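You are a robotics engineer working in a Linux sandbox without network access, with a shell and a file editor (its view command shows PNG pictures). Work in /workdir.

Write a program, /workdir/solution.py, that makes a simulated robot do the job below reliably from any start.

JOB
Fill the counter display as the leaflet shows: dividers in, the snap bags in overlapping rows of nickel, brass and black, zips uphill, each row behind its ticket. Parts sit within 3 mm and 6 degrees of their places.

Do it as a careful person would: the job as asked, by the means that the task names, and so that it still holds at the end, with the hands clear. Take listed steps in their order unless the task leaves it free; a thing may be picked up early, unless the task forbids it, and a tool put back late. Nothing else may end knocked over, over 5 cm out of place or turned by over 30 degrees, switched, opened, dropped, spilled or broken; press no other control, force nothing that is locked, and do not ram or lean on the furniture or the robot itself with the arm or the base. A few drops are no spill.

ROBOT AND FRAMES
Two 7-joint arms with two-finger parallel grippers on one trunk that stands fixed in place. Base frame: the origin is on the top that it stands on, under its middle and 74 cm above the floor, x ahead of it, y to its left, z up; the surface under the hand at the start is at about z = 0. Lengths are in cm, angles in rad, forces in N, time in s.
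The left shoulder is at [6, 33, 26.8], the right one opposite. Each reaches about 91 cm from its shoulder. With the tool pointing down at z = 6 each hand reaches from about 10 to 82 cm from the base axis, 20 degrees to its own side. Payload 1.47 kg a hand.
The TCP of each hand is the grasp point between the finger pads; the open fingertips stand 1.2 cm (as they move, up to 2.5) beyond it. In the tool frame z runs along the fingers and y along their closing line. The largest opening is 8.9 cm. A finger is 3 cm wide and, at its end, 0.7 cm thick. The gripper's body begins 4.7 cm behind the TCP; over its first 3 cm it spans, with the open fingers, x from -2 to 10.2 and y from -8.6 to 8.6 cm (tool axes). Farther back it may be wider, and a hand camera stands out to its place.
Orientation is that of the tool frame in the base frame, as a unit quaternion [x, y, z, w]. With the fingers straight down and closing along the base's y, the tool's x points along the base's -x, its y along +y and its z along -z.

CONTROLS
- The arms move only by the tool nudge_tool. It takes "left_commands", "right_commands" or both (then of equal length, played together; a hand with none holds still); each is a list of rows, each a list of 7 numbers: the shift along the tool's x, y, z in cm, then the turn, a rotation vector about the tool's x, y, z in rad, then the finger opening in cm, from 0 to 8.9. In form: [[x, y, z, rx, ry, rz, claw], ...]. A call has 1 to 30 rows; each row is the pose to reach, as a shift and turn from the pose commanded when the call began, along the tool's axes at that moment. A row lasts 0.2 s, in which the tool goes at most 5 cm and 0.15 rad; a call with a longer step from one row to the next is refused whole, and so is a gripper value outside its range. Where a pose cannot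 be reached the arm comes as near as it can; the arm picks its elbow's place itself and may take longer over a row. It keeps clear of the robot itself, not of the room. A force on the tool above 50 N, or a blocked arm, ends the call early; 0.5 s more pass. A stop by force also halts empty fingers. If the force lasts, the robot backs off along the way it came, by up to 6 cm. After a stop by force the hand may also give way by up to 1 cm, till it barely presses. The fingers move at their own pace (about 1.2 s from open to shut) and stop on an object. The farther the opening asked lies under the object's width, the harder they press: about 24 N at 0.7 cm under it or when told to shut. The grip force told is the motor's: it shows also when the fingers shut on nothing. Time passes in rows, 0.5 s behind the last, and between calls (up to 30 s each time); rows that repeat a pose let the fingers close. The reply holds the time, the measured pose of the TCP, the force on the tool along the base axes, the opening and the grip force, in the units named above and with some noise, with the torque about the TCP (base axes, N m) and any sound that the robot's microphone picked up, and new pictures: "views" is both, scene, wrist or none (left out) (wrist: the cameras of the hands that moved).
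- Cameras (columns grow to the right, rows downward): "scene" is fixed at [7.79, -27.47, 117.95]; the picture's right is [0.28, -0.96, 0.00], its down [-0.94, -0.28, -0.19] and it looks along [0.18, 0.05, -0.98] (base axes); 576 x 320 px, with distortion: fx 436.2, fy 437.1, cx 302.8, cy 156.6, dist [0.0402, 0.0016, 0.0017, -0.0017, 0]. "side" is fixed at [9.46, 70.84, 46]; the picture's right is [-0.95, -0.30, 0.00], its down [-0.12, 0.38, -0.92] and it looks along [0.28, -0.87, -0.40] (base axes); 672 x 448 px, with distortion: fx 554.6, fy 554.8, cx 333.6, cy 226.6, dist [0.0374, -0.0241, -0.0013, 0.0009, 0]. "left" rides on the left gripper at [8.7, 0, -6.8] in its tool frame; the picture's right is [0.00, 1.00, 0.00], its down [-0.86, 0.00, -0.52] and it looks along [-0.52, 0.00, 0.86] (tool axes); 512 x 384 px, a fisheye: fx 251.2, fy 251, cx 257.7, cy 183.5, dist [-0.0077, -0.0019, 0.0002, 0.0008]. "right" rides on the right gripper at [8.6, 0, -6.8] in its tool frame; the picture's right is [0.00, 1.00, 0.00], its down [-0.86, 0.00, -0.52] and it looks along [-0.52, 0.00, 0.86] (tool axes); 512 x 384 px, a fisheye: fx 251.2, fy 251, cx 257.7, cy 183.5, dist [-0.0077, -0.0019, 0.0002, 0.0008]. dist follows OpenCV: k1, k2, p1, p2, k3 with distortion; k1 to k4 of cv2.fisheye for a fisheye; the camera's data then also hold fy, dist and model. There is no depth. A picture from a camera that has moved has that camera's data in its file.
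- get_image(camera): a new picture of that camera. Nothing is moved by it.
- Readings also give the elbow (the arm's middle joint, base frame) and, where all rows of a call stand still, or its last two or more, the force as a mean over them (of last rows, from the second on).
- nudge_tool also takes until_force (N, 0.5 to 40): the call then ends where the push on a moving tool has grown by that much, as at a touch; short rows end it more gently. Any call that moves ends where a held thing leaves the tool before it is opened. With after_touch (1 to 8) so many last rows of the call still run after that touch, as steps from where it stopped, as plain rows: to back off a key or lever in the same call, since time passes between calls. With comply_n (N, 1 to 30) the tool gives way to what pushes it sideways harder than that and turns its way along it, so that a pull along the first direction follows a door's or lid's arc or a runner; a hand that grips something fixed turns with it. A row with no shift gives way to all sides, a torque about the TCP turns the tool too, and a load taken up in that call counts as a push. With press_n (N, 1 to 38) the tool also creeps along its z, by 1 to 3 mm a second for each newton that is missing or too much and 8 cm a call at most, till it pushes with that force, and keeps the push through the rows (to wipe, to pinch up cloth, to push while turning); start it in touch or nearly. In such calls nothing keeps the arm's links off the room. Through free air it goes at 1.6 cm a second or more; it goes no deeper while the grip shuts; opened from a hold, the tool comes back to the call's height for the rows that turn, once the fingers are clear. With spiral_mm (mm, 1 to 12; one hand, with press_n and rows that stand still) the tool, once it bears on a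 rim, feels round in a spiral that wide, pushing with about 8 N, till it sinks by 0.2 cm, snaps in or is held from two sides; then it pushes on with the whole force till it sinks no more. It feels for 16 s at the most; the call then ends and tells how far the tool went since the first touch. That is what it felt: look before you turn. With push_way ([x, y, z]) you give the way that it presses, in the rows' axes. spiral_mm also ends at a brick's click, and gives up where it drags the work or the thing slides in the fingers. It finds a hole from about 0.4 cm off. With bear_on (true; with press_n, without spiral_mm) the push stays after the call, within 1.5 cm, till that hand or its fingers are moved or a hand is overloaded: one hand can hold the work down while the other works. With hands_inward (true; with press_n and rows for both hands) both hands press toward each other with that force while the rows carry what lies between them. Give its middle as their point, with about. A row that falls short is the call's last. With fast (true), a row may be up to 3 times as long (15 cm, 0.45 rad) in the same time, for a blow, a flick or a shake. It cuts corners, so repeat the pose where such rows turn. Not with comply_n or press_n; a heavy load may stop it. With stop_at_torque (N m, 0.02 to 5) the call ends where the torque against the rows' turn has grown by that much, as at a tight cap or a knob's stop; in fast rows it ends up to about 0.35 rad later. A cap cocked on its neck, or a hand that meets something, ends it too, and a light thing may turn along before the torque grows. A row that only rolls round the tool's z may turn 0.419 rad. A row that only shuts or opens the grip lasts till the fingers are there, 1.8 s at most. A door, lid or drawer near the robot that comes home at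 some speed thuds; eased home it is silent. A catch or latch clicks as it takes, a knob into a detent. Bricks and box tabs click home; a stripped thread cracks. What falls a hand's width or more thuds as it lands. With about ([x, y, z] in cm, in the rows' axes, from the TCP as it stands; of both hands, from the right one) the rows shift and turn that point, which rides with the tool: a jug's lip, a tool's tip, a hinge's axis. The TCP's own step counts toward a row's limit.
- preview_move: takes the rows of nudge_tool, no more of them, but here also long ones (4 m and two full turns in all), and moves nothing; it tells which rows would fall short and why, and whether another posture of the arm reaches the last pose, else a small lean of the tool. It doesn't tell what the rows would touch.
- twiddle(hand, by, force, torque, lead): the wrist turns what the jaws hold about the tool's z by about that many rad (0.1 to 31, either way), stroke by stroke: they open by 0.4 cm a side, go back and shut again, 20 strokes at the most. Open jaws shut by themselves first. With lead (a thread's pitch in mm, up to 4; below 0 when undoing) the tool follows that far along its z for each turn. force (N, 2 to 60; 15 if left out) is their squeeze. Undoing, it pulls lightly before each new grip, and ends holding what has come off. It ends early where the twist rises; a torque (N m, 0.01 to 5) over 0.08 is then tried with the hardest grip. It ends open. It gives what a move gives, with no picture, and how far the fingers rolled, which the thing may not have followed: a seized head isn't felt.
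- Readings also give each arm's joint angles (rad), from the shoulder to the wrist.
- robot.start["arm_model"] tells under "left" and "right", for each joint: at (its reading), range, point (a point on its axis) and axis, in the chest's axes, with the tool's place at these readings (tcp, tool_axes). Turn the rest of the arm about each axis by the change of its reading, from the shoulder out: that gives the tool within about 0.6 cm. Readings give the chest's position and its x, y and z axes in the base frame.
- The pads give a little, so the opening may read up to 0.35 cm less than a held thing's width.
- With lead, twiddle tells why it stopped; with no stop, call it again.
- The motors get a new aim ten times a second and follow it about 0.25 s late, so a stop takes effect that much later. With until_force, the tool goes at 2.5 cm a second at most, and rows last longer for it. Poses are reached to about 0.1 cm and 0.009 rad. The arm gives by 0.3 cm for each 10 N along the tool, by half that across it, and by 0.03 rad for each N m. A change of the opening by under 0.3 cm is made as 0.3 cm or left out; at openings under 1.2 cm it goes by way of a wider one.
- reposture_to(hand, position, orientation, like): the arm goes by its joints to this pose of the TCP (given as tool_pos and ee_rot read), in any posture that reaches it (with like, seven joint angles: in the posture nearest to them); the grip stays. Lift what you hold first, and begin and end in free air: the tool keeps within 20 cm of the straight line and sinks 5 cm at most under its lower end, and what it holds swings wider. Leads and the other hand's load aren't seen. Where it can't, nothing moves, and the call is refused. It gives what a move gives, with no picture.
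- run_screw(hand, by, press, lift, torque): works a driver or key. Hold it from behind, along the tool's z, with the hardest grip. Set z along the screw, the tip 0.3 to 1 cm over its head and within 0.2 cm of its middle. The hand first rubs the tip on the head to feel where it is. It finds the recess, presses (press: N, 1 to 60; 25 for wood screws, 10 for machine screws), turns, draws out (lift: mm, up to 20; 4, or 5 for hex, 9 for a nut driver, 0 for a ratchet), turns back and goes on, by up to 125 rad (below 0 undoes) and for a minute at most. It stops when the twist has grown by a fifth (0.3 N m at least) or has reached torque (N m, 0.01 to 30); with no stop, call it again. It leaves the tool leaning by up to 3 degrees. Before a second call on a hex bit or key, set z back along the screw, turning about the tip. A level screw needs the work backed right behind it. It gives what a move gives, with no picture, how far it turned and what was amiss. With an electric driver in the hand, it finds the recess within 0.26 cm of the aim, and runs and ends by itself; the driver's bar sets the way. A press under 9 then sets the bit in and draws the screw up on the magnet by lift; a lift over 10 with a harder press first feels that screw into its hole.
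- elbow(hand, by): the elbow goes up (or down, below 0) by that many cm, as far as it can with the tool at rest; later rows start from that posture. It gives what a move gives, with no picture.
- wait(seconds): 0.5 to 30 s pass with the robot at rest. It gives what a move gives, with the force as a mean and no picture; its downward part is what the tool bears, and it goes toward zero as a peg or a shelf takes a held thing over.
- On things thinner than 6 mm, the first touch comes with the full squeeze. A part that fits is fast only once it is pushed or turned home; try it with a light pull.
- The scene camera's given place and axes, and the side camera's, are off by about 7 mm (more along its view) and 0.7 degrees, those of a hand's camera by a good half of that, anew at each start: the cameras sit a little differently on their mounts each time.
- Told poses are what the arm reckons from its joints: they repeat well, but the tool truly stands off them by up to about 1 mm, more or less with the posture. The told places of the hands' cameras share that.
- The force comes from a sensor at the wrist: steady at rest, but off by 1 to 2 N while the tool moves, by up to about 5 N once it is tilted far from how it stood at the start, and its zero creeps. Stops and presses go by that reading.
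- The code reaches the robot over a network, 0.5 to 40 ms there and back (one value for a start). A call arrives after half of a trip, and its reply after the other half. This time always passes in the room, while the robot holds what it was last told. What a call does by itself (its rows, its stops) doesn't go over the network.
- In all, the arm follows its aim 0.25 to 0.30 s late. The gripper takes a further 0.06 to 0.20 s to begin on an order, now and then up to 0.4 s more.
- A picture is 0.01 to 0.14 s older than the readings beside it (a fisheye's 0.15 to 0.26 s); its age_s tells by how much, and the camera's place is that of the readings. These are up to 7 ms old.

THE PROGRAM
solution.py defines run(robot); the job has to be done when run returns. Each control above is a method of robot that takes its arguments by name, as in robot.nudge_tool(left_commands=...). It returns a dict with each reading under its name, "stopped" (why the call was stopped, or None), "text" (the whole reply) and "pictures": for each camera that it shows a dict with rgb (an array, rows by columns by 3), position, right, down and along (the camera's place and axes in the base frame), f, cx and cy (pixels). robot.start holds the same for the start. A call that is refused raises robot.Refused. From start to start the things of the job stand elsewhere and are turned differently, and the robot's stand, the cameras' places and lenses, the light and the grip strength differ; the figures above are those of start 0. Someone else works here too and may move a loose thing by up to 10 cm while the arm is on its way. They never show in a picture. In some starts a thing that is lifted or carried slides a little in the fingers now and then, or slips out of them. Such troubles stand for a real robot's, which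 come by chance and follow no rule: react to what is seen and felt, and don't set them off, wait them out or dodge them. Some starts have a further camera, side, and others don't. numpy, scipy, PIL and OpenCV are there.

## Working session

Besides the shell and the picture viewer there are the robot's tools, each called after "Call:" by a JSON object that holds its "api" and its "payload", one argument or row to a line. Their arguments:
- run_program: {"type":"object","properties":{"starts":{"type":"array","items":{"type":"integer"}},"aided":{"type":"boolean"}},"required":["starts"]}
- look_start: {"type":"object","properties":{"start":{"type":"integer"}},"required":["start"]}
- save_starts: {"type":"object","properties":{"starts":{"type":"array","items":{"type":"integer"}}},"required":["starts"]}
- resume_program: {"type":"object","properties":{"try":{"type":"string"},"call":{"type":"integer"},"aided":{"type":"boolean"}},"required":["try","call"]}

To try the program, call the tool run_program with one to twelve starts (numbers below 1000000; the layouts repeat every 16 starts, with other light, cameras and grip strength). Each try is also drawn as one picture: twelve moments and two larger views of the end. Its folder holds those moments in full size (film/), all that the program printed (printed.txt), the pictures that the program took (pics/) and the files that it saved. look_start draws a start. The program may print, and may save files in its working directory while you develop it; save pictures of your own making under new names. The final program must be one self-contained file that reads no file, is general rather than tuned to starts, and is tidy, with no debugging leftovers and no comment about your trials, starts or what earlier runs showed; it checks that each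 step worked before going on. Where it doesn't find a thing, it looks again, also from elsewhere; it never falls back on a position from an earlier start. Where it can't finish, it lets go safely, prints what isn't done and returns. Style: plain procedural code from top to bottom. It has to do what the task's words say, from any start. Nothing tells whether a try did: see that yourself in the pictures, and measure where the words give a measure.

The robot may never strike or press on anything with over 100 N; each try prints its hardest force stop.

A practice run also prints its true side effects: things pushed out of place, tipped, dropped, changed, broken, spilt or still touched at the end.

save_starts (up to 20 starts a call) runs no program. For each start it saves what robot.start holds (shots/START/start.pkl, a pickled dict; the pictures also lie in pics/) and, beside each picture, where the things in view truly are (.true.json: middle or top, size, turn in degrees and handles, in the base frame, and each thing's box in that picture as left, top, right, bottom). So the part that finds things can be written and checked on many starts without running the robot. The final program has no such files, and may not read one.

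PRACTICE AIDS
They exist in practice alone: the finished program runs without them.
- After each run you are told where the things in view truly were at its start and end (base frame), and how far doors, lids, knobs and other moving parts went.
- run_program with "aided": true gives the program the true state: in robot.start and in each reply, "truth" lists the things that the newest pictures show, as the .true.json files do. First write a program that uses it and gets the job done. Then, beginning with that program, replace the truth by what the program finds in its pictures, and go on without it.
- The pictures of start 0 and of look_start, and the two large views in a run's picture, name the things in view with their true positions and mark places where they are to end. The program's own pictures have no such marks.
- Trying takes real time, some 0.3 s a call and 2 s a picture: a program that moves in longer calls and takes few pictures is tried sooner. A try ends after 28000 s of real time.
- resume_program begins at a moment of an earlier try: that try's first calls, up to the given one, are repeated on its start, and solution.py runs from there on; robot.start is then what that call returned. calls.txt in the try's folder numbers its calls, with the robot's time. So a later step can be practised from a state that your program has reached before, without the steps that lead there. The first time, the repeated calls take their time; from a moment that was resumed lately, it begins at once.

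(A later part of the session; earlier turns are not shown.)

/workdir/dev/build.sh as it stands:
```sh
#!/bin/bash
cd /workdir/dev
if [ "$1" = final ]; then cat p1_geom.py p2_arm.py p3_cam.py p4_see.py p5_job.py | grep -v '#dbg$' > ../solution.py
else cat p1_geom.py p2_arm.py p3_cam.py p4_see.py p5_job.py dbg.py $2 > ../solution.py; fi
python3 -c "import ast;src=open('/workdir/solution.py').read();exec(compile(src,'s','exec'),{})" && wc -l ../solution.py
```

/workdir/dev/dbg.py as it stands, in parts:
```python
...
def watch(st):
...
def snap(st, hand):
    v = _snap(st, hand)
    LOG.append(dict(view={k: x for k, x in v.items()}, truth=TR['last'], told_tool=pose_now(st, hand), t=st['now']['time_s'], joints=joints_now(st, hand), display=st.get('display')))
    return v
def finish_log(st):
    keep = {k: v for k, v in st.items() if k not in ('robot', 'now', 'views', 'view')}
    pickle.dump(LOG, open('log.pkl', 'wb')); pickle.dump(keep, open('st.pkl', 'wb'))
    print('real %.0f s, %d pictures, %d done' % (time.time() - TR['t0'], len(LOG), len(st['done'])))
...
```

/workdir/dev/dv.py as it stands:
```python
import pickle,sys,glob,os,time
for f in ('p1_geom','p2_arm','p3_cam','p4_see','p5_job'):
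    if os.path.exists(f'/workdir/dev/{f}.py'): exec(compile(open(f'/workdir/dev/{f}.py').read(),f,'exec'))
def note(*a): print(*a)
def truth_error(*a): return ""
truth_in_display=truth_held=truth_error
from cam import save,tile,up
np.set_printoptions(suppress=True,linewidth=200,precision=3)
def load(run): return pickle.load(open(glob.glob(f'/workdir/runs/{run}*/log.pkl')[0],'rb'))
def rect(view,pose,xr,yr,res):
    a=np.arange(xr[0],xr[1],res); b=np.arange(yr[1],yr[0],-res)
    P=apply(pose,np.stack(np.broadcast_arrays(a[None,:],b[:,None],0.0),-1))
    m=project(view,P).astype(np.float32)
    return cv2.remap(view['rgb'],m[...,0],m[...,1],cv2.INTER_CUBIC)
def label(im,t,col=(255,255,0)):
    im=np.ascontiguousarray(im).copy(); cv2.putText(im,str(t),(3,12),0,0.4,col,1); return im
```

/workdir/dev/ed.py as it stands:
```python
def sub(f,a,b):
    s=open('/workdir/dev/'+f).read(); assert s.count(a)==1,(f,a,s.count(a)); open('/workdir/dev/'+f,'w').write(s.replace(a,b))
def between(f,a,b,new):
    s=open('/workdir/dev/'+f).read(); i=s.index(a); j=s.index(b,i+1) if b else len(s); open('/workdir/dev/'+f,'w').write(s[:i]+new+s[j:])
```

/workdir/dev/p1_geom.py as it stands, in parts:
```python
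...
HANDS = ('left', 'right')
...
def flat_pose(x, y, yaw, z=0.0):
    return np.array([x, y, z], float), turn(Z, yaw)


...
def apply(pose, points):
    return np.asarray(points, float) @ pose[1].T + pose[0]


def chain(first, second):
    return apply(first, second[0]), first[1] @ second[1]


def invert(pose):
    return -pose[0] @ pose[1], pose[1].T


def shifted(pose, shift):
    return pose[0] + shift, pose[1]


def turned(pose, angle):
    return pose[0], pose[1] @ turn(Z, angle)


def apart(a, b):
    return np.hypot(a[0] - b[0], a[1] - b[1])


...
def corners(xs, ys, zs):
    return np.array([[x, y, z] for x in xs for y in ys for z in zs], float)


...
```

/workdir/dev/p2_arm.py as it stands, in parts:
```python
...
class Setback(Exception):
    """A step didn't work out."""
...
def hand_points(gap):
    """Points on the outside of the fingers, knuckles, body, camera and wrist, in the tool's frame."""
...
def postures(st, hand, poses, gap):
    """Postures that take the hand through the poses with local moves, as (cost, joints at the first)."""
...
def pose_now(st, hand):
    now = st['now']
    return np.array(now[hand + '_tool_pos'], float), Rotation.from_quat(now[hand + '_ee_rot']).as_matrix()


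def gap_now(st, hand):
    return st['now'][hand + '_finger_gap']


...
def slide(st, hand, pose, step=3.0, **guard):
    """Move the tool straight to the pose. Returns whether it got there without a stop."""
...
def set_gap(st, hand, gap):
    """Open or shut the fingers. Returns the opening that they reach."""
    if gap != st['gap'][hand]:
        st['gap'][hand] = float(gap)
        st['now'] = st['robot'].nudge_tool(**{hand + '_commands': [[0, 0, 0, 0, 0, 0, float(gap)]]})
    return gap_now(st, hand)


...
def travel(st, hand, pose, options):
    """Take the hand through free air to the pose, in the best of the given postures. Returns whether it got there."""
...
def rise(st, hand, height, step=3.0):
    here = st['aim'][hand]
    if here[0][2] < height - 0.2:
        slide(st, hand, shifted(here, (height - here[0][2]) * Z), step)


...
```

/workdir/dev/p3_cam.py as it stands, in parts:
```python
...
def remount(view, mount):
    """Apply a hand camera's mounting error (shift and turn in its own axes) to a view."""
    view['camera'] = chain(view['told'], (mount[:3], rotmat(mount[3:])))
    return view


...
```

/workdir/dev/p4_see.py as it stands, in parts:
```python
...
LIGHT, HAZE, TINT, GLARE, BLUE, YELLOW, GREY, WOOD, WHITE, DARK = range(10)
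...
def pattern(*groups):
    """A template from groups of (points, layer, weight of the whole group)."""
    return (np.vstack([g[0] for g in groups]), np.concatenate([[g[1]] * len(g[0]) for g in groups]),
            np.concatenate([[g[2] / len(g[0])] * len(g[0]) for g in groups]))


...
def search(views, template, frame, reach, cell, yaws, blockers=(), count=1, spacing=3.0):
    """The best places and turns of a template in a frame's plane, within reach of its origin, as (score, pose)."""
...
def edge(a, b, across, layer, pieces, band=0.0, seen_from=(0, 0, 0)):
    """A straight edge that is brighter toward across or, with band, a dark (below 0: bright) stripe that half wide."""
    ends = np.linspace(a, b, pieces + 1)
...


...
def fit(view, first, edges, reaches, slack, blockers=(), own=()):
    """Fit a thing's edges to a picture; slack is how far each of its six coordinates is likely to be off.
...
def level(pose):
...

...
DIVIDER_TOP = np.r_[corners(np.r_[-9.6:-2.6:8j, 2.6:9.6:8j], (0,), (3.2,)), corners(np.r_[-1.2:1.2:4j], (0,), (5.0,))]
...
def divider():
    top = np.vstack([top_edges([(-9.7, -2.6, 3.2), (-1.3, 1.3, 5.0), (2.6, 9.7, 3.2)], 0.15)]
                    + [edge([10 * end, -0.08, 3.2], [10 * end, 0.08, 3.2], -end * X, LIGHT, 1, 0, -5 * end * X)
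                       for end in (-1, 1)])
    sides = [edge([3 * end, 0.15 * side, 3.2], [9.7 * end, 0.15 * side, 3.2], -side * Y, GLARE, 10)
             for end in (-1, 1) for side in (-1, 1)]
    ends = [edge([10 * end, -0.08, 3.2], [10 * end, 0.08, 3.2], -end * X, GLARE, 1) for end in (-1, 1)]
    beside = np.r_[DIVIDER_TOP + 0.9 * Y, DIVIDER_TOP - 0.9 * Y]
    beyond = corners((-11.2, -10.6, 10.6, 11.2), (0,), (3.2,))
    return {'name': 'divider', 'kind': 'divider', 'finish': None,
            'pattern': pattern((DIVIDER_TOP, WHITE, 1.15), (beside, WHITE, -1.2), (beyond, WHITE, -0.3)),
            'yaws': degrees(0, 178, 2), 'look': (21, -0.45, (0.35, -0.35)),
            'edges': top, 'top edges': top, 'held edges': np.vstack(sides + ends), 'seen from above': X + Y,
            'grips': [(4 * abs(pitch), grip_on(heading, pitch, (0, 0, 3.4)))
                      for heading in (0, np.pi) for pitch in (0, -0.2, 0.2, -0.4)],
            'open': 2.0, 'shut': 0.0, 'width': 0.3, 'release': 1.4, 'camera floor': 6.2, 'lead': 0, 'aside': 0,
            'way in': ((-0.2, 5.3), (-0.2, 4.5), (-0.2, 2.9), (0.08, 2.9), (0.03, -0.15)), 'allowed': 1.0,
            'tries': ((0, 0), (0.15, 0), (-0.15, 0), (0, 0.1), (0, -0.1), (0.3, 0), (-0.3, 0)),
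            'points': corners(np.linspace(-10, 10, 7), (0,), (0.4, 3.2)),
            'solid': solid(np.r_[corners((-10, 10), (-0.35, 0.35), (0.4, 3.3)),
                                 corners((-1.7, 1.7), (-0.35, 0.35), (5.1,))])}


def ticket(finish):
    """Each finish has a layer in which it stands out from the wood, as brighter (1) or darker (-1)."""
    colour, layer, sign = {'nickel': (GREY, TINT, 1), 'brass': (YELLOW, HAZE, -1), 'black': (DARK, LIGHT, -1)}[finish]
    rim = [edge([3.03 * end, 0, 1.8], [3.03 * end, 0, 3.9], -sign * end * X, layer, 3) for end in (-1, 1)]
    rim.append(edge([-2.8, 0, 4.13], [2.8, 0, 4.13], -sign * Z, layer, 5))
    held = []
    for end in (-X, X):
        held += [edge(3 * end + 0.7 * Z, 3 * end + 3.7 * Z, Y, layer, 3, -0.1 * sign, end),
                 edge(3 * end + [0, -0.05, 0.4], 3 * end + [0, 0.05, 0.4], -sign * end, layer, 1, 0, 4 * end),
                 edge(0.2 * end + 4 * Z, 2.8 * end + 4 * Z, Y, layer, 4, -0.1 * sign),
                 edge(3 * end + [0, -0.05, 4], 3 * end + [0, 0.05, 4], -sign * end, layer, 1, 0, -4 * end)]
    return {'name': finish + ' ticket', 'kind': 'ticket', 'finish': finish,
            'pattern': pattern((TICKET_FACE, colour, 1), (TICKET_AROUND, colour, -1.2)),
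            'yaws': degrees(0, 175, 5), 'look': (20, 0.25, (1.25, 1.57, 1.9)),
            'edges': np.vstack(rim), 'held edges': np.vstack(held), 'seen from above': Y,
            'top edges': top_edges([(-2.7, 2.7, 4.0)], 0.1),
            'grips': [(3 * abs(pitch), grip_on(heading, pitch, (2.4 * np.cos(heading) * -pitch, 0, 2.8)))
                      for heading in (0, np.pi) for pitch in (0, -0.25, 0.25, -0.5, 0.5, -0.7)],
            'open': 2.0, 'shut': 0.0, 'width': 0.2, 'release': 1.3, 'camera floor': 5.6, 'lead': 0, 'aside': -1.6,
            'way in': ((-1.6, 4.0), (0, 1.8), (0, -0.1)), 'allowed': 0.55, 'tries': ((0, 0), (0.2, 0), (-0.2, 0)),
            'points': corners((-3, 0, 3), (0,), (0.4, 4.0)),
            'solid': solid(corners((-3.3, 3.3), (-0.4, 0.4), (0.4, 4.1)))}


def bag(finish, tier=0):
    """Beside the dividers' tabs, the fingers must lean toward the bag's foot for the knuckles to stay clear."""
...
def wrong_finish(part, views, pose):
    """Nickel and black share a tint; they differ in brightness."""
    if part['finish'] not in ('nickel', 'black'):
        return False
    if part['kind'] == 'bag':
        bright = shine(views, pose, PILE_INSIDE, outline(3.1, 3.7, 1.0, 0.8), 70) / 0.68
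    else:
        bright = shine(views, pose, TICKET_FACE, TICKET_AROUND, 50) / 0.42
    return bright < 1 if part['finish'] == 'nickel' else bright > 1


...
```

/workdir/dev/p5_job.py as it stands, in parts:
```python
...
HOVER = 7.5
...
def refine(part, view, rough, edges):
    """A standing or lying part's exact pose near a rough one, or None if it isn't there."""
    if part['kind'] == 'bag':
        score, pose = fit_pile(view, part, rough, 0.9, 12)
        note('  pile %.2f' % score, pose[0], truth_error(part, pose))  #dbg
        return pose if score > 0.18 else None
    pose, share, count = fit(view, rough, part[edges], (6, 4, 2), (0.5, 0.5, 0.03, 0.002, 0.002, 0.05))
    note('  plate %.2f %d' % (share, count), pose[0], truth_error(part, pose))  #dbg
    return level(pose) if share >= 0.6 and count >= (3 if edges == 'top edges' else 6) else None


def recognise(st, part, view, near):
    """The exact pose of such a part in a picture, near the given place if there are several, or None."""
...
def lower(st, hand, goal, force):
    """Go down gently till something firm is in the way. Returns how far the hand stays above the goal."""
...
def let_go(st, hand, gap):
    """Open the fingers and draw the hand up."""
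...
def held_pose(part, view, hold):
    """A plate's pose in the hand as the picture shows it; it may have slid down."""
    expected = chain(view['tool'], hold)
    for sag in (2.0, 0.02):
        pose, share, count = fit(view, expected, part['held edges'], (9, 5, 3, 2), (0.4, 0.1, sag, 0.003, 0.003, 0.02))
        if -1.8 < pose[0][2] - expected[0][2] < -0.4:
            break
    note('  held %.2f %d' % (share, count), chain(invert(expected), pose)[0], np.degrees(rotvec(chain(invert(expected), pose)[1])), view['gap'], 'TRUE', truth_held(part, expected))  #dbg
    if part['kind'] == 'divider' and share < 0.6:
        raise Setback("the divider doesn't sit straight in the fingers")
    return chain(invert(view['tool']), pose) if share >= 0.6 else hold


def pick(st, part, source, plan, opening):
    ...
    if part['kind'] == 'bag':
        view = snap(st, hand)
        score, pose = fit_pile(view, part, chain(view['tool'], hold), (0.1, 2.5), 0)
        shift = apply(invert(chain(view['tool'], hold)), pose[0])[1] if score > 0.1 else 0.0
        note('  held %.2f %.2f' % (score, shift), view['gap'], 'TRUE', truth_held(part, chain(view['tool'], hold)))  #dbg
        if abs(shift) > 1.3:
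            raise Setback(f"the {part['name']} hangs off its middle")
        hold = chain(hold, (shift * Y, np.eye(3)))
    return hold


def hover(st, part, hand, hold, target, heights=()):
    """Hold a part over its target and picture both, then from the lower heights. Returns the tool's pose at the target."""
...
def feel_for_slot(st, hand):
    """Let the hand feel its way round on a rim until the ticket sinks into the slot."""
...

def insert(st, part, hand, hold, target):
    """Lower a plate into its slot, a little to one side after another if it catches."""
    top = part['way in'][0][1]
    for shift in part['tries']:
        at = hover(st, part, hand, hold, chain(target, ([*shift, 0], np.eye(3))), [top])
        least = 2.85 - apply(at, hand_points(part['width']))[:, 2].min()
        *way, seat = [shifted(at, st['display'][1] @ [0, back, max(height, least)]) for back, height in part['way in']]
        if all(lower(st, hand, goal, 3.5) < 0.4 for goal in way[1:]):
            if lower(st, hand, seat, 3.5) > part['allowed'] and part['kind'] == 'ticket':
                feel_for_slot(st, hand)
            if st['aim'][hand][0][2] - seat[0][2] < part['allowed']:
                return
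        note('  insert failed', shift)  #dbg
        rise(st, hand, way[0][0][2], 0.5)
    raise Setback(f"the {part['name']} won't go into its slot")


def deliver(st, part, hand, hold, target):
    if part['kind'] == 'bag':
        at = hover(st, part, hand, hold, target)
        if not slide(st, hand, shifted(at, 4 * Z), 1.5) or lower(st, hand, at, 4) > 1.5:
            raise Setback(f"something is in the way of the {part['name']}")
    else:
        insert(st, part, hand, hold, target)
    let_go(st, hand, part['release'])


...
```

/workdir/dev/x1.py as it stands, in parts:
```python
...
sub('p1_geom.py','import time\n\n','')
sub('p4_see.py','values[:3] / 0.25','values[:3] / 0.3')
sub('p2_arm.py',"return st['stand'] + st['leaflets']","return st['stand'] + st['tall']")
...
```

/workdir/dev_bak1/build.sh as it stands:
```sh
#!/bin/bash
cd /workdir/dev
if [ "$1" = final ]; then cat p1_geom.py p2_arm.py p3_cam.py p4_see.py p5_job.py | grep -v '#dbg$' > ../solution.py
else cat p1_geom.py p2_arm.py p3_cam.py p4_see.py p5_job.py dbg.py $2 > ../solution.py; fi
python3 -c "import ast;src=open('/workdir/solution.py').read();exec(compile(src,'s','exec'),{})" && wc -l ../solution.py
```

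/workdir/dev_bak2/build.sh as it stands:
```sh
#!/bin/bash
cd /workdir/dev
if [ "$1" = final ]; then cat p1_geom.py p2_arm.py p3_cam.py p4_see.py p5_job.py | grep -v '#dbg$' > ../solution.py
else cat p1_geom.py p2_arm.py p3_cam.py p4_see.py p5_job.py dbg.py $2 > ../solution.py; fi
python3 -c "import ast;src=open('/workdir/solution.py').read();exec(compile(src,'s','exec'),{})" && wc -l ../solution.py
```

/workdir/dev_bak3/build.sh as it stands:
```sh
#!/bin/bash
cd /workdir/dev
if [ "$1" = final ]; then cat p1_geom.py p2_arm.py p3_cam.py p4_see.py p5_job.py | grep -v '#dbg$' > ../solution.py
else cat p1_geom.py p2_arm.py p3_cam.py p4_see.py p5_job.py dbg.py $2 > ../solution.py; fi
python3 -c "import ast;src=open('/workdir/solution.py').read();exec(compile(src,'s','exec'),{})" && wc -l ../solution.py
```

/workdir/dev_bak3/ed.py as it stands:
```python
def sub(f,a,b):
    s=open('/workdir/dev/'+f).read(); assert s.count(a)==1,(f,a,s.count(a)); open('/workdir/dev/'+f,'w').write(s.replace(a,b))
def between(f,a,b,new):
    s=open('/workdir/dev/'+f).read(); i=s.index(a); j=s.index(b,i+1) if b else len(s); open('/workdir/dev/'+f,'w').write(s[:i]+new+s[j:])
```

View /workdir/v/a.png

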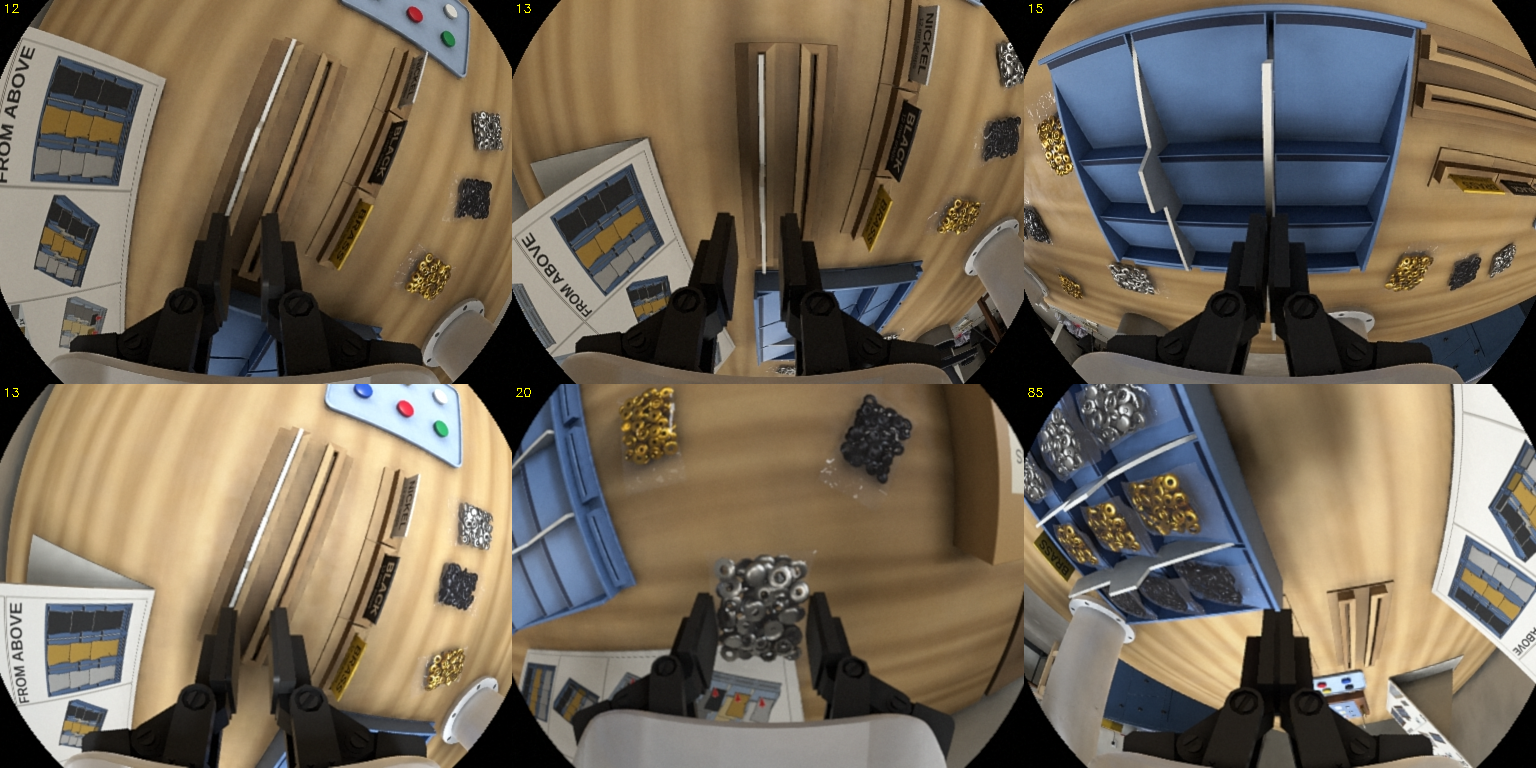

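```bash
cd /workdir/dev; cat > x2.py <<'E'
from ed import *
sub('p4_see.py','''                    + [edge([10 * end, -0.08, 3.2], [10 * end, 0.08, 3.2], -end * X, LIGHT, 1, 0, -5 * end * X)
                       for end in (-1, 1)])''','''                    + 5 * [edge([10 * end, -0.08, 3.2], [10 * end, 0.08, 3.2], -end * X, LIGHT, 1) for end in (-1, 1)])''')
sub('p4_see.py',"ends = [edge([10 * end, -0.08, 3.2]","ends = 7 * [edge([10 * end, -0.08, 3.2]")
sub('p4_see.py',"    beyond = corners((-11.2, -10.6, 10.6, 11.2), (0,), (3.2,))\n","    within, beyond = (corners((-b, -a, a, b), (0,), (3.2,)) for a, b in ((9.4, 9.8), (10.3, 10.8)))\n")
sub('p4_see.py',"pattern((DIVIDER_TOP, WHITE, 1.15), (beside, WHITE, -1.2), (beyond, WHITE, -0.3)),","pattern((DIVIDER_TOP, WHITE, 0.8), (beside, WHITE, -1.2), (within, WHITE, 0.5), (beyond, WHITE, -0.5)),")
E
python3 x2.py; cat > t12.py <<'E'
exec(open('dv.py').read())
def note(*a): pass
def truth_pose(t): return flat_pose(*t['centre'][:2], np.radians(t['yaw']), t['centre'][2])
part=divider()
import re
for run in sorted(glob.glob('/workdir/runs/01[2-9]*/notes.txt'))+sorted(glob.glob('/workdir/runs/02*/notes.txt')):
    txt=open(run).read(); 
    idx=[int(m) for m in re.findall(r'\[(\d+)\|\d+\] divider at',txt)]
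    if not idx: continue
    d=os.path.dirname(run); L=pickle.load(open(d+'/log.pkl','rb')); st=pickle.load(open(d+'/st.pkl','rb')); st.setdefault('tall',st.get('leaflets'))
    def err(e,pose):
        if pose is None: return None
        T=[t for t in e['truth'] if t['name']=='row divider']; t=min(T,key=lambda t:apart(t['centre'],pose[0]))
        q=chain(invert(turned(truth_pose(t),np.pi/2)),pose); return q[0][:2].round(2)
    for i in idx:
        e=L[i]; v=e['view']; v.pop('layers',None); st['display']=e['display']
        m=re.search(r'\[%d\|\d+\] divider at \[(.*?)\]'%i,txt); near=np.array(m[1].split(),float)
        pose=recognise(st,part,v,near)
        out=[d[-12:],i,err(e,pose)]
        if pose:
            out+=[fit(v,pose,part['edges'],(3,2),(0.5,0.5,0.03,0.002,0.002,0.05))[1:]]
            v2=L[i+1]['view']; v2.pop('layers',None)
            p2,sh,c=fit(v2,pose,part['edges'],(6,4,2),(0.5,0.5,0.03,0.002,0.002,0.05)); out+=['top',err(e,p2),round(sh,2),c]
            p2,sh,c=fit(v2,chain(pose,(1.2*X,np.eye(3))),part['edges'],(6,4,2),(0.5,0.5,0.03,0.002,0.002,0.05)); out+=['shifted',round(sh,2)]
            p2,sh,c=fit(v2,chain(pose,(-1.2*X,np.eye(3))),part['edges'],(6,4,2),(0.5,0.5,0.03,0.002,0.002,0.05)); out+=[round(sh,2)]
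        print(*out)
E
python3 t12.py
```

```text
s/012_start1 7 [-0.08 -0.13] (np.float64(1.0), 24) top [-0.03 -0.09] 1.0 24 shifted 0.58 0.58
s/012_start1 15 [-0.15  0.01] (np.float64(1.0), 24) top [-0.01 -0.02] 1.0 24 shifted 0.58 0.58
s/012_start4 7 [-0.06  0.03] (np.float64(1.0), 24) top [ 0.14 -0.  ] 1.0 24 shifted 0.79 0.54
s/012_start4 13 [ 0.02 -0.12] (np.float64(1.0), 24) top [ 0.08 -0.06] 1.0 24 shifted 0.58 0.58
s/012_start9 7 [-0.16  0.03] (np.float64(1.0), 24) top [-0.1   0.02] 1.0 24 shifted 0.79 0.58
s/012_start9 13 [-0.05  0.03] (np.float64(1.0), 24) top [-0.09  0.08] 1.0 24 shifted 0.79 0.58
s/014_start1 7 [ 0.05 -0.08] (np.float64(1.0), 24) top [ 0.05 -0.04] 1.0 24 shifted 0.58 0.58
s/014_start1 12 [ 0.04 -0.07] (np.float64(1.0), 13) top [-0.02 -0.07] 1.0 24 shifted 0.58 0.58
/018_start18 7 [-0.16  0.  ] (np.float64(1.0), 24) top [-0.15  0.03] 1.0 24 shifted 0.58 0.58
/018_start18 12 [-0.15 -0.01] (np.float64(1.0), 14) top [-0.11 -0.02] 1.0 24 shifted 0.58 0.58
/018_start21 7 [-0.01 -0.01] (np.float64(1.0), 24) top [-0.03  0.01] 1.0 24 shifted 0.58 0.58
/018_start21 12 [-0.08 -0.11] (np.float64(1.0), 14) top [ 0.   -0.08] 1.0 18 shifted 0.71 1.0
/018_start26 8 [-0.1   0.03] (np.float64(1.0), 24) top [-0.14  0.02] 1.0 24 shifted 0.58 0.58
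/018_start26 13 [-0.17 -0.06] (np.float64(1.0), 15) top [-0.18 -0.01] 1.0 24 shifted 1.0 0.74
```

```bash
cd /workdir/dev; cat > x3.py <<'E'
from ed import *
sub('p5_job.py',"return level(pose) if share >= 0.6 and count","return level(pose) if share >= 0.7 and count")
sub('p5_job.py',"if part['kind'] == 'divider' and share < 0.6:","if part['kind'] == 'divider' and share < 0.78:")
between('p5_job.py',"    if part['kind'] == 'bag':\n        view = snap(st, hand)\n        score, pose = fit_pile","    return hold\n","")
between('p5_job.py','def insert','def deliver','''def press_home(st, part, hand, target):
    """Let go of a plate and press on its top with the shut fingers. Returns how far it stands too high."""
    here = st['aim'][hand]
    tips = apply(here, hand_points(0.0))[:, 2].min()
    top = shifted(here, (target[0][2] + part['top'] - tips) * Z)
    st['load'] = None
    set_gap(st, hand, part['release'])
    rise(st, hand, top[0][2] + 1.6, 1.0)
    set_gap(st, hand, 0.0)
    high = lower(st, hand, shifted(top, -0.8 * Z), 4) - 0.8
    note('  stands high by %.2f' % high)  #dbg
    rise(st, hand, top[0][2] + 2.0, 1.0)
    if high < -0.6:
        raise Setback(f"the {part['name']} has slipped over")
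    return high


def insert(st, part, hand, hold, target):
    """Lower a plate into its slot, a little to one side after another if it catches."""
    for shift in part['tries']:
        at = hover(st, part, hand, hold, chain(target, ([*shift, 0], np.eye(3))), [part['way in'][0][1]])
        least = 2.85 - apply(at, hand_points(part['width']))[:, 2].min()
        *way, seat = [shifted(at, st['display'][1] @ [0, back, max(height, least)]) for back, height in part['way in']]
        if all(lower(st, hand, goal, 3.5) < 0.4 for goal in way[1:]):
            if lower(st, hand, seat, 3.5) > part['allowed'] and part['kind'] == 'ticket':
                feel_for_slot(st, hand)
            held, load = st['aim'][hand], st['load']
            if held[0][2] - seat[0][2] < part['allowed']:
                if press_home(st, part, hand, target) < 0.35:
                    return
                set_gap(st, hand, part['release'])
                lower(st, hand, held, 4)
                set_gap(st, hand, part['shut'])
                st['load'] = load
        note('  insert failed', shift)  #dbg
        rise(st, hand, way[0][0][2], 0.5)
    raise Setback(f"the {part['name']} won't go into its slot")


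''')
sub('p4_see.py',"'allowed': 1.0,","'allowed': 0.7, 'top': 5.0,")
sub('p4_see.py',"'allowed': 0.55,","'allowed': 0.55, 'top': 4.0,")
sub('p5_job.py',"""        insert(st, part, hand, hold, target)
    let_go(st, hand, part['release'])""","""        insert(st, part, hand, hold, target)
        rise(st, hand, st['aim'][hand][0][2] + HOVER - 2)""")
sub('p5_job.py',"""            raise Setback(f"something is in the way of the {part['name']}")
""","""            raise Setback(f"something is in the way of the {part['name']}")
        let_go(st, hand, part['release'])
""")
E
python3 x3.py; cat >> dbg.py <<'E'
def restore(robot, run, done, hand='right', gap=0.0, emptied=None):
    st = pickle.load(open('/workdir/runs/%s/st.pkl' % run, 'rb')); L = pickle.load(open('/workdir/runs/%s/log.pkl' % run, 'rb'))
    fresh = lambda p: divider() if p['kind'] == 'divider' else ticket(p['finish']) if p['kind'] == 'ticket' else bag(p['finish'])
    st.update(robot=robot, now=robot.start, load=None, working=hand, done=[(fresh(p), s) for p, s in st['done'][:done]],
              emptied=[(fresh(p), s) for p, s in st['emptied'][:done if emptied is None else emptied]])
    st['aim'] = {h: pose_now(st, h) for h in HANDS}; st['gap'][hand] = gap
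    st['display'] = [e for e in L if e['t'] <= robot.start['time_s'] + 6][-1]['display']
    st['views'] = [remount({k: v for k, v in e['view'].items() if k != 'layers'}, st['mount'][e['view']['hand']]) for e in L[:7]]
    watch(st)
    return st
E
./build.sh dev; awk '$2>533 && $2<556' ../runs/018_start26/calls.txt;  awk '$2>415 && $2<446' ../runs/018_start21/calls.txt
```

```text
1430 ../solution.py
388 533.6 s nudge_tool
389 534.6 s wait
390 534.6 s get_image
391 537.5 s reposture_to
392 538.5 s wait
393 538.6 s get_image
394 539.8 s reposture_to
395 540.8 s wait
396 540.8 s get_image
397 542.2 s nudge_tool
398 543.6 s reposture_to
399 544.6 s wait
400 544.7 s get_image
401 549.1 s nudge_tool
402 550.2 s nudge_tool
403 551.4 s nudge_tool
404 552.5 s nudge_tool
405 553.7 s reposture_to
406 555.2 s wait
407 555.2 s get_image
408 555.2 s get_image
305 415.8 s nudge_tool
306 416.8 s wait
307 416.8 s get_image
308 418.8 s reposture_to
309 419.8 s wait
310 419.9 s get_image
311 421.0 s reposture_to
312 422.0 s wait
313 422.1 s get_image
314 425.6 s reposture_to
315 426.6 s wait
316 426.6 s get_image
317 428.2 s nudge_tool
318 432.3 s reposture_to
319 433.4 s wait
320 433.4 s get_image
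321 437.8 s nudge_tool
322 439.1 s nudge_tool
323 440.3 s nudge_tool
324 441.4 s nudge_tool
325 444.1 s reposture_to
326 445.1 s wait
327 445.1 s get_image
```

```bash
cd /workdir/dev; sed -i 's/if high < -0.6:/if high < -0.45:/' p5_job.py; cat > e13.py <<'E'


def run(robot):
    st = restore(robot, '018_start26', 12, gap=2.0, emptied=13); hand = 'right'
    part = ticket('black'); source = flat_pose(33.48, -47.71, np.radians(-94))
    here = st['aim'][hand]
    def show():
        r = robot.get_image(camera=hand)
        t = [t for t in r['truth'] if t['name'] == 'black ticket']
        print(round(st['now']['time_s'], 1), pose_now(st, hand)[0], gap_now(st, hand), t and (np.array(t[0]['centre']) - pose_now(st, hand)[0], t[0]['yaw'], t[0]['tilt']))
    at = shifted(here, -(HOVER + 0.9) * Z)
    print('short', lower(st, hand, at, 5)); set_gap(st, hand, 0.0); show()
    slide(st, hand, shifted(st['aim'][hand], 1.5 * Z), 0.5); show()
    rise(st, hand, at[0][2] + HOVER + 1.4); show()
    for k in range(8):
        slide(st, hand, shifted(st['aim'][hand], np.array([-1.5, 2.5, 0]))); show()
    finish_log(st)
E
./build.sh dev e13.py
```

```text
1447 ../solution.py
```

Call:
{"api": "resume_program", "payload": {
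  "try": "018_start26",
  "call": 400,
  "aided": true
}}

```text
start 26: the program ran to its end; ended at 552 s after 23 calls; force stops 0; side effects: cd ticket black is still touched; picture: runs/019_start26/film.png
truly, at the start (base frame, cm): counter display middle [26.9, -20.4, 2.3], turned -96.0 degrees; nickel snap bag middle [22.5, -2.1, 0.9], turned 91.0 degrees; nickel snap bag middle [37.2, 8.6, 0.9], turned -94.0 degrees; nickel snap bag middle [21.1, -57.6, 0.9], turned -81.0 degrees; brass snap bag middle [22.9, 19.7, 0.9], turned -74.0 degrees; brass snap bag middle [33.7, -1.9, 0.9], turned -89.0 degrees; brass snap bag middle [19.4, -39.9, 0.9], turned -73.0 degrees; black snap bag middle [14.2, 7.4, 0.9], turned 121.0 degrees; black snap bag middle [48.8, 14.6, 0.9], turned -83.0 degrees; black snap bag middle [20.4, -50.1, 0.9], turned 89.0 degrees; row divider middle [41.3, -48.4, 2.7], turned -7.0 degrees; row divider middle [44.8, -48.8, 2.7], turned -7.0 degrees; nickel ticket middle [32.8, -55.4, 2.2], turned -94.0 degrees; brass ticket middle [33.9, -39.9, 2.2], turned -94.0 degrees; black ticket middle [33.4, -47.7, 2.2], turned -94.0 degrees; counter display leaflet middle [64.1, -21.8, 13.3], turned -94.0 degrees
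truly, at the end (base frame, cm): counter display middle [26.9, -20.4, 2.3], turned -96.0 degrees; nickel snap bag middle [22.8, -11.5, 3.2], turned -96.0 degrees; nickel snap bag middle [28.5, -12.2, 3.2], turned -96.0 degrees; nickel snap bag middle [34.3, -12.8, 3.2], turned -96.0 degrees; brass snap bag middle [27.6, -20.4, 3.2], turned -96.0 degrees; brass snap bag middle [33.4, -21.1, 3.2], turned -96.0 degrees; brass snap bag middle [21.9, -19.8, 3.2], turned -96.0 degrees; black snap bag middle [26.7, -28.5, 3.2], turned -96.0 degrees; black snap bag middle [21.0, -28.0, 3.2], turned -96.0 degrees; black snap bag middle [32.5, -29.2, 3.2], turned -96.0 degrees; row divider middle [28.2, -16.3, 2.9], turned 84.0 degrees; row divider middle [26.5, -24.4, 3.9], turned 84.0 degrees; nickel ticket middle [32.6, -55.4, 2.2], turned -96.0 degrees; brass ticket middle [16.5, -19.2, 2.4], turned -96.0 degrees; black ticket middle [21.4, -27.7, 11.1], turned -97.0 degrees; ticket rest middle [33.4, -47.7, 0.8], turned -96.0 degrees
short -3.552713678800501e-15
543.7 [ 33.72 -45.40   4.70] 0.19 (array([-0.32, -2.30, -2.50]), -97.0, 0)
545.0 [ 33.77 -45.39   6.18] 0.19 (array([-0.27, -2.21, -2.48]), -97.0, 0)
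546.2 [ 33.75 -45.39  13.61] 0.19 (array([-0.25, -2.21, -2.51]), -97.0, 0)
547.0 [ 32.25 -42.91  13.56] 0.19 (array([-0.25, -2.29, -2.46]), -97.0, 0)
547.8 [ 30.77 -40.42  13.61] 0.19 (array([-0.27, -2.28, -2.51]), -97.0, 0)
548.5 [ 29.26 -37.90  13.63] 0.19 (array([-0.26, -2.20, -2.53]), -97.0, 0)
549.3 [ 27.71 -35.48  13.60] 0.19 (array([-0.31, -2.32, -2.50]), -97.0, 0)
550.0 [ 26.20 -32.93  13.63] 0.19 (array([-0.30, -2.27, -2.53]), -97.0, 0)
550.8 [ 24.75 -30.44  13.58] 0.19 (array([-0.35, -2.26, -2.48]), -97.0, 0)
551.6 [ 23.21 -27.97  13.58] 0.19 (array([-0.31, -2.23, -2.48]), -97.0, 0)
552.4 [ 21.68 -25.41  13.59] 0.19 (array([-0.28, -2.29, -2.49]), -97.0, 0)
real 37 s, 0 pictures, 12 done
```

```bash
cd /workdir/dev; cat > e13.py <<'E'


def run(robot):
    st = restore(robot, '018_start26', 12, gap=2.0, emptied=13); hand = 'right'
    part = ticket('black'); source = flat_pose(33.48, -47.71, np.radians(-94))
    here = st['aim'][hand]
    def show():
        r = robot.get_image(camera=hand)
        t = [t for t in r['truth'] if t['name'] == 'black ticket']
        print(round(st['now']['time_s'], 1), pose_now(st, hand)[0], gap_now(st, hand), t and (apply(invert(pose_now(st, hand)), t[0]['centre']), t[0]['yaw'], t[0]['tilt']))
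    at = shifted(here, -(HOVER + DEEPER) * Z)
    print('short', lower(st, hand, at, 5)); set_gap(st, hand, 0.0); show()
    slide(st, hand, shifted(st['aim'][hand], 1.5 * Z), 0.5); show()
    rise(st, hand, here[0][2] + 0.5); show()
    for goal in ([14.5, -26, 13.6], [33, -40, 13.6], [14.5, -26, 13.6], [33, -40, 13.6]):
        pose = np.array(goal), st['aim'][hand][1]
        if SWING: travel(st, hand, pose, postures(st, hand, [pose], 0.2))
        else: slide(st, hand, pose)
        show()
    finish_log(st)
DEEPER, SWING = 0.9, True
E
./build.sh dev e13.py
```

```text
1451 ../solution.py
```

Call:
{"api": "resume_program", "payload": {
  "try": "018_start26",
  "call": 400,
  "aided": true
}}

```text
start 26: the program ran to its end; ended at 554 s after 15 calls; force stops 0; side effects: cd ticket black is still touched; picture: runs/020_start26/film.png
truly, at the start (base frame, cm): counter display middle [26.9, -20.4, 2.3], turned -96.0 degrees; nickel snap bag middle [22.5, -2.1, 0.9], turned 91.0 degrees; nickel snap bag middle [37.2, 8.6, 0.9], turned -94.0 degrees; nickel snap bag middle [21.1, -57.6, 0.9], turned -81.0 degrees; brass snap bag middle [22.9, 19.7, 0.9], turned -74.0 degrees; brass snap bag middle [33.7, -1.9, 0.9], turned -89.0 degrees; brass snap bag middle [19.4, -39.9, 0.9], turned -73.0 degrees; black snap bag middle [14.2, 7.4, 0.9], turned 121.0 degrees; black snap bag middle [48.8, 14.6, 0.9], turned -83.0 degrees; black snap bag middle [20.4, -50.1, 0.9], turned 89.0 degrees; row divider middle [41.3, -48.4, 2.7], turned -7.0 degrees; row divider middle [44.8, -48.8, 2.7], turned -7.0 degrees; nickel ticket middle [32.8, -55.4, 2.2], turned -94.0 degrees; brass ticket middle [33.9, -39.9, 2.2], turned -94.0 degrees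; black ticket middle [33.4, -47.7, 2.2], turned -94.0 degrees; counter display leaflet middle [64.1, -21.8, 13.3], turned -94.0 degrees
truly, at the end (base frame, cm): counter display middle [26.9, -20.4, 2.3], turned -96.0 degrees; nickel snap bag middle [22.8, -11.5, 3.2], turned -96.0 degrees; nickel snap bag middle [28.5, -12.2, 3.2], turned -96.0 degrees; nickel snap bag middle [34.3, -12.8, 3.2], turned -96.0 degrees; brass snap bag middle [27.6, -20.4, 3.2], turned -96.0 degrees; brass snap bag middle [33.4, -21.1, 3.2], turned -96.0 degrees; brass snap bag middle [21.9, -19.8, 3.2], turned -96.0 degrees; black snap bag middle [26.7, -28.5, 3.2], turned -96.0 degrees; black snap bag middle [21.0, -28.0, 3.2], turned -96.0 degrees; black snap bag middle [32.5, -29.2, 3.2], turned -96.0 degrees; row divider middle [28.2, -16.3, 2.9], turned 84.0 degrees; row divider middle [26.5, -24.4, 3.9], turned 84.0 degrees; nickel ticket middle [32.6, -55.4, 2.2], turned -96.0 degrees; brass ticket middle [16.5, -19.2, 2.4], turned -96.0 degrees; black ticket middle [32.7, -42.2, 11.1], turned -97.0 degrees; ticket rest middle [33.4, -47.7, 0.8], turned -96.0 degrees
short -3.552713678800501e-15
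543.7 [ 33.74 -45.41   4.71] 0.19 (array([-0.83, -0.06,  3.31]), -97.0, 0)
544.8 [ 33.74 -45.37   6.22] 0.19 (array([-0.77, -0.07,  3.29]), -97.0, 0)
546.0 [ 33.74 -45.45  13.58] 0.19 (array([-0.80,  0.03,  3.26]), -97.0, 0)
548.1 [ 14.46 -26.00  13.55] 0.19 (array([-0.85,  0.02,  3.26]), -97.0, 0)
550.0 [ 33.09 -40.05  13.63] 0.19 (array([-0.77, -0.02,  3.31]), -97.0, 0)
551.8 [ 14.49 -26.01  13.55] 0.19 (array([-0.73, -0.03,  3.29]), -97.0, 0)
553.7 [ 32.98 -39.99  13.59] 0.19 (array([-0.75, -0.02,  3.26]), -97.0, 0)
real 36 s, 0 pictures, 12 done
```

```bash
cd /workdir/dev; sed -i 's/^DEEPER, SWING = .*/DEEPER, SWING = 0.0, True/' e13.py; ./build.sh dev e13.py
```

```text
1451 ../solution.py
```

Call:
{"api": "resume_program", "payload": {
  "try": "018_start26",
  "call": 400,
  "aided": true
}}

```text
start 26: the program ran to its end; ended at 553 s after 15 calls; force stops 0; side effects: cd ticket black is still touched; picture: runs/021_start26/film.png
truly, at the start (base frame, cm): counter display middle [26.9, -20.4, 2.3], turned -96.0 degrees; nickel snap bag middle [22.5, -2.1, 0.9], turned 91.0 degrees; nickel snap bag middle [37.2, 8.6, 0.9], turned -94.0 degrees; nickel snap bag middle [21.1, -57.6, 0.9], turned -81.0 degrees; brass snap bag middle [22.9, 19.7, 0.9], turned -74.0 degrees; brass snap bag middle [33.7, -1.9, 0.9], turned -89.0 degrees; brass snap bag middle [19.4, -39.9, 0.9], turned -73.0 degrees; black snap bag middle [14.2, 7.4, 0.9], turned 121.0 degrees; black snap bag middle [48.8, 14.6, 0.9], turned -83.0 degrees; black snap bag middle [20.4, -50.1, 0.9], turned 89.0 degrees; row divider middle [41.3, -48.4, 2.7], turned -7.0 degrees; row divider middle [44.8, -48.8, 2.7], turned -7.0 degrees; nickel ticket middle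 [32.8, -55.4, 2.2], turned -94.0 degrees; brass ticket middle [33.9, -39.9, 2.2], turned -94.0 degrees; black ticket middle [33.4, -47.7, 2.2], turned -94.0 degrees; counter display leaflet middle [64.1, -21.8, 13.3], turned -94.0 degrees
truly, at the end (base frame, cm): counter display middle [26.9, -20.4, 2.3], turned -96.0 degrees; nickel snap bag middle [22.8, -11.5, 3.2], turned -96.0 degrees; nickel snap bag middle [28.5, -12.2, 3.2], turned -96.0 degrees; nickel snap bag middle [34.3, -12.8, 3.2], turned -96.0 degrees; brass snap bag middle [27.6, -20.4, 3.2], turned -96.0 degrees; brass snap bag middle [33.4, -21.1, 3.2], turned -96.0 degrees; brass snap bag middle [21.9, -19.8, 3.2], turned -96.0 degrees; black snap bag middle [26.7, -28.5, 3.2], turned -96.0 degrees; black snap bag middle [21.0, -28.0, 3.2], turned -96.0 degrees; black snap bag middle [32.5, -29.2, 3.2], turned -96.0 degrees; row divider middle [28.2, -16.3, 2.9], turned 84.0 degrees; row divider middle [26.5, -24.4, 3.9], turned 84.0 degrees; nickel ticket middle [32.6, -55.4, 2.2], turned -96.0 degrees; brass ticket middle [16.5, -19.2, 2.4], turned -96.0 degrees; black ticket middle [32.7, -42.3, 10.2], turned -97.0 degrees; ticket rest middle [33.4, -47.7, 0.8], turned -96.0 degrees
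short -2.6645352591003757e-15
543.1 [ 33.75 -45.40   5.55] 0.19 (array([-0.43, -0.08,  4.05]), -97.0, 0)
544.2 [ 33.75 -45.38   7.11] 0.19 (array([-0.39, -0.08,  3.98]), -97.0, 0)
545.4 [ 33.70 -45.40  13.57] 0.19 (array([-0.42, -0.02,  4.07]), -97.0, 0)
547.5 [ 14.49 -26.01  13.64] 0.19 (array([-0.42, -0.02,  4.04]), -97.0, 0)
549.4 [ 33.05 -39.99  13.58] 0.19 (array([-0.34, -0.10,  4.04]), -97.0, 0)
551.3 [ 14.49 -25.98  13.57] 0.19 (array([-0.34, -0.02,  4.03]), -96.0, 0)
553.1 [ 33.00 -40.05  13.60] 0.19 (array([-0.36, -0.03,  4.07]), -97.0, 0)
real 34 s, 0 pictures, 12 done
```

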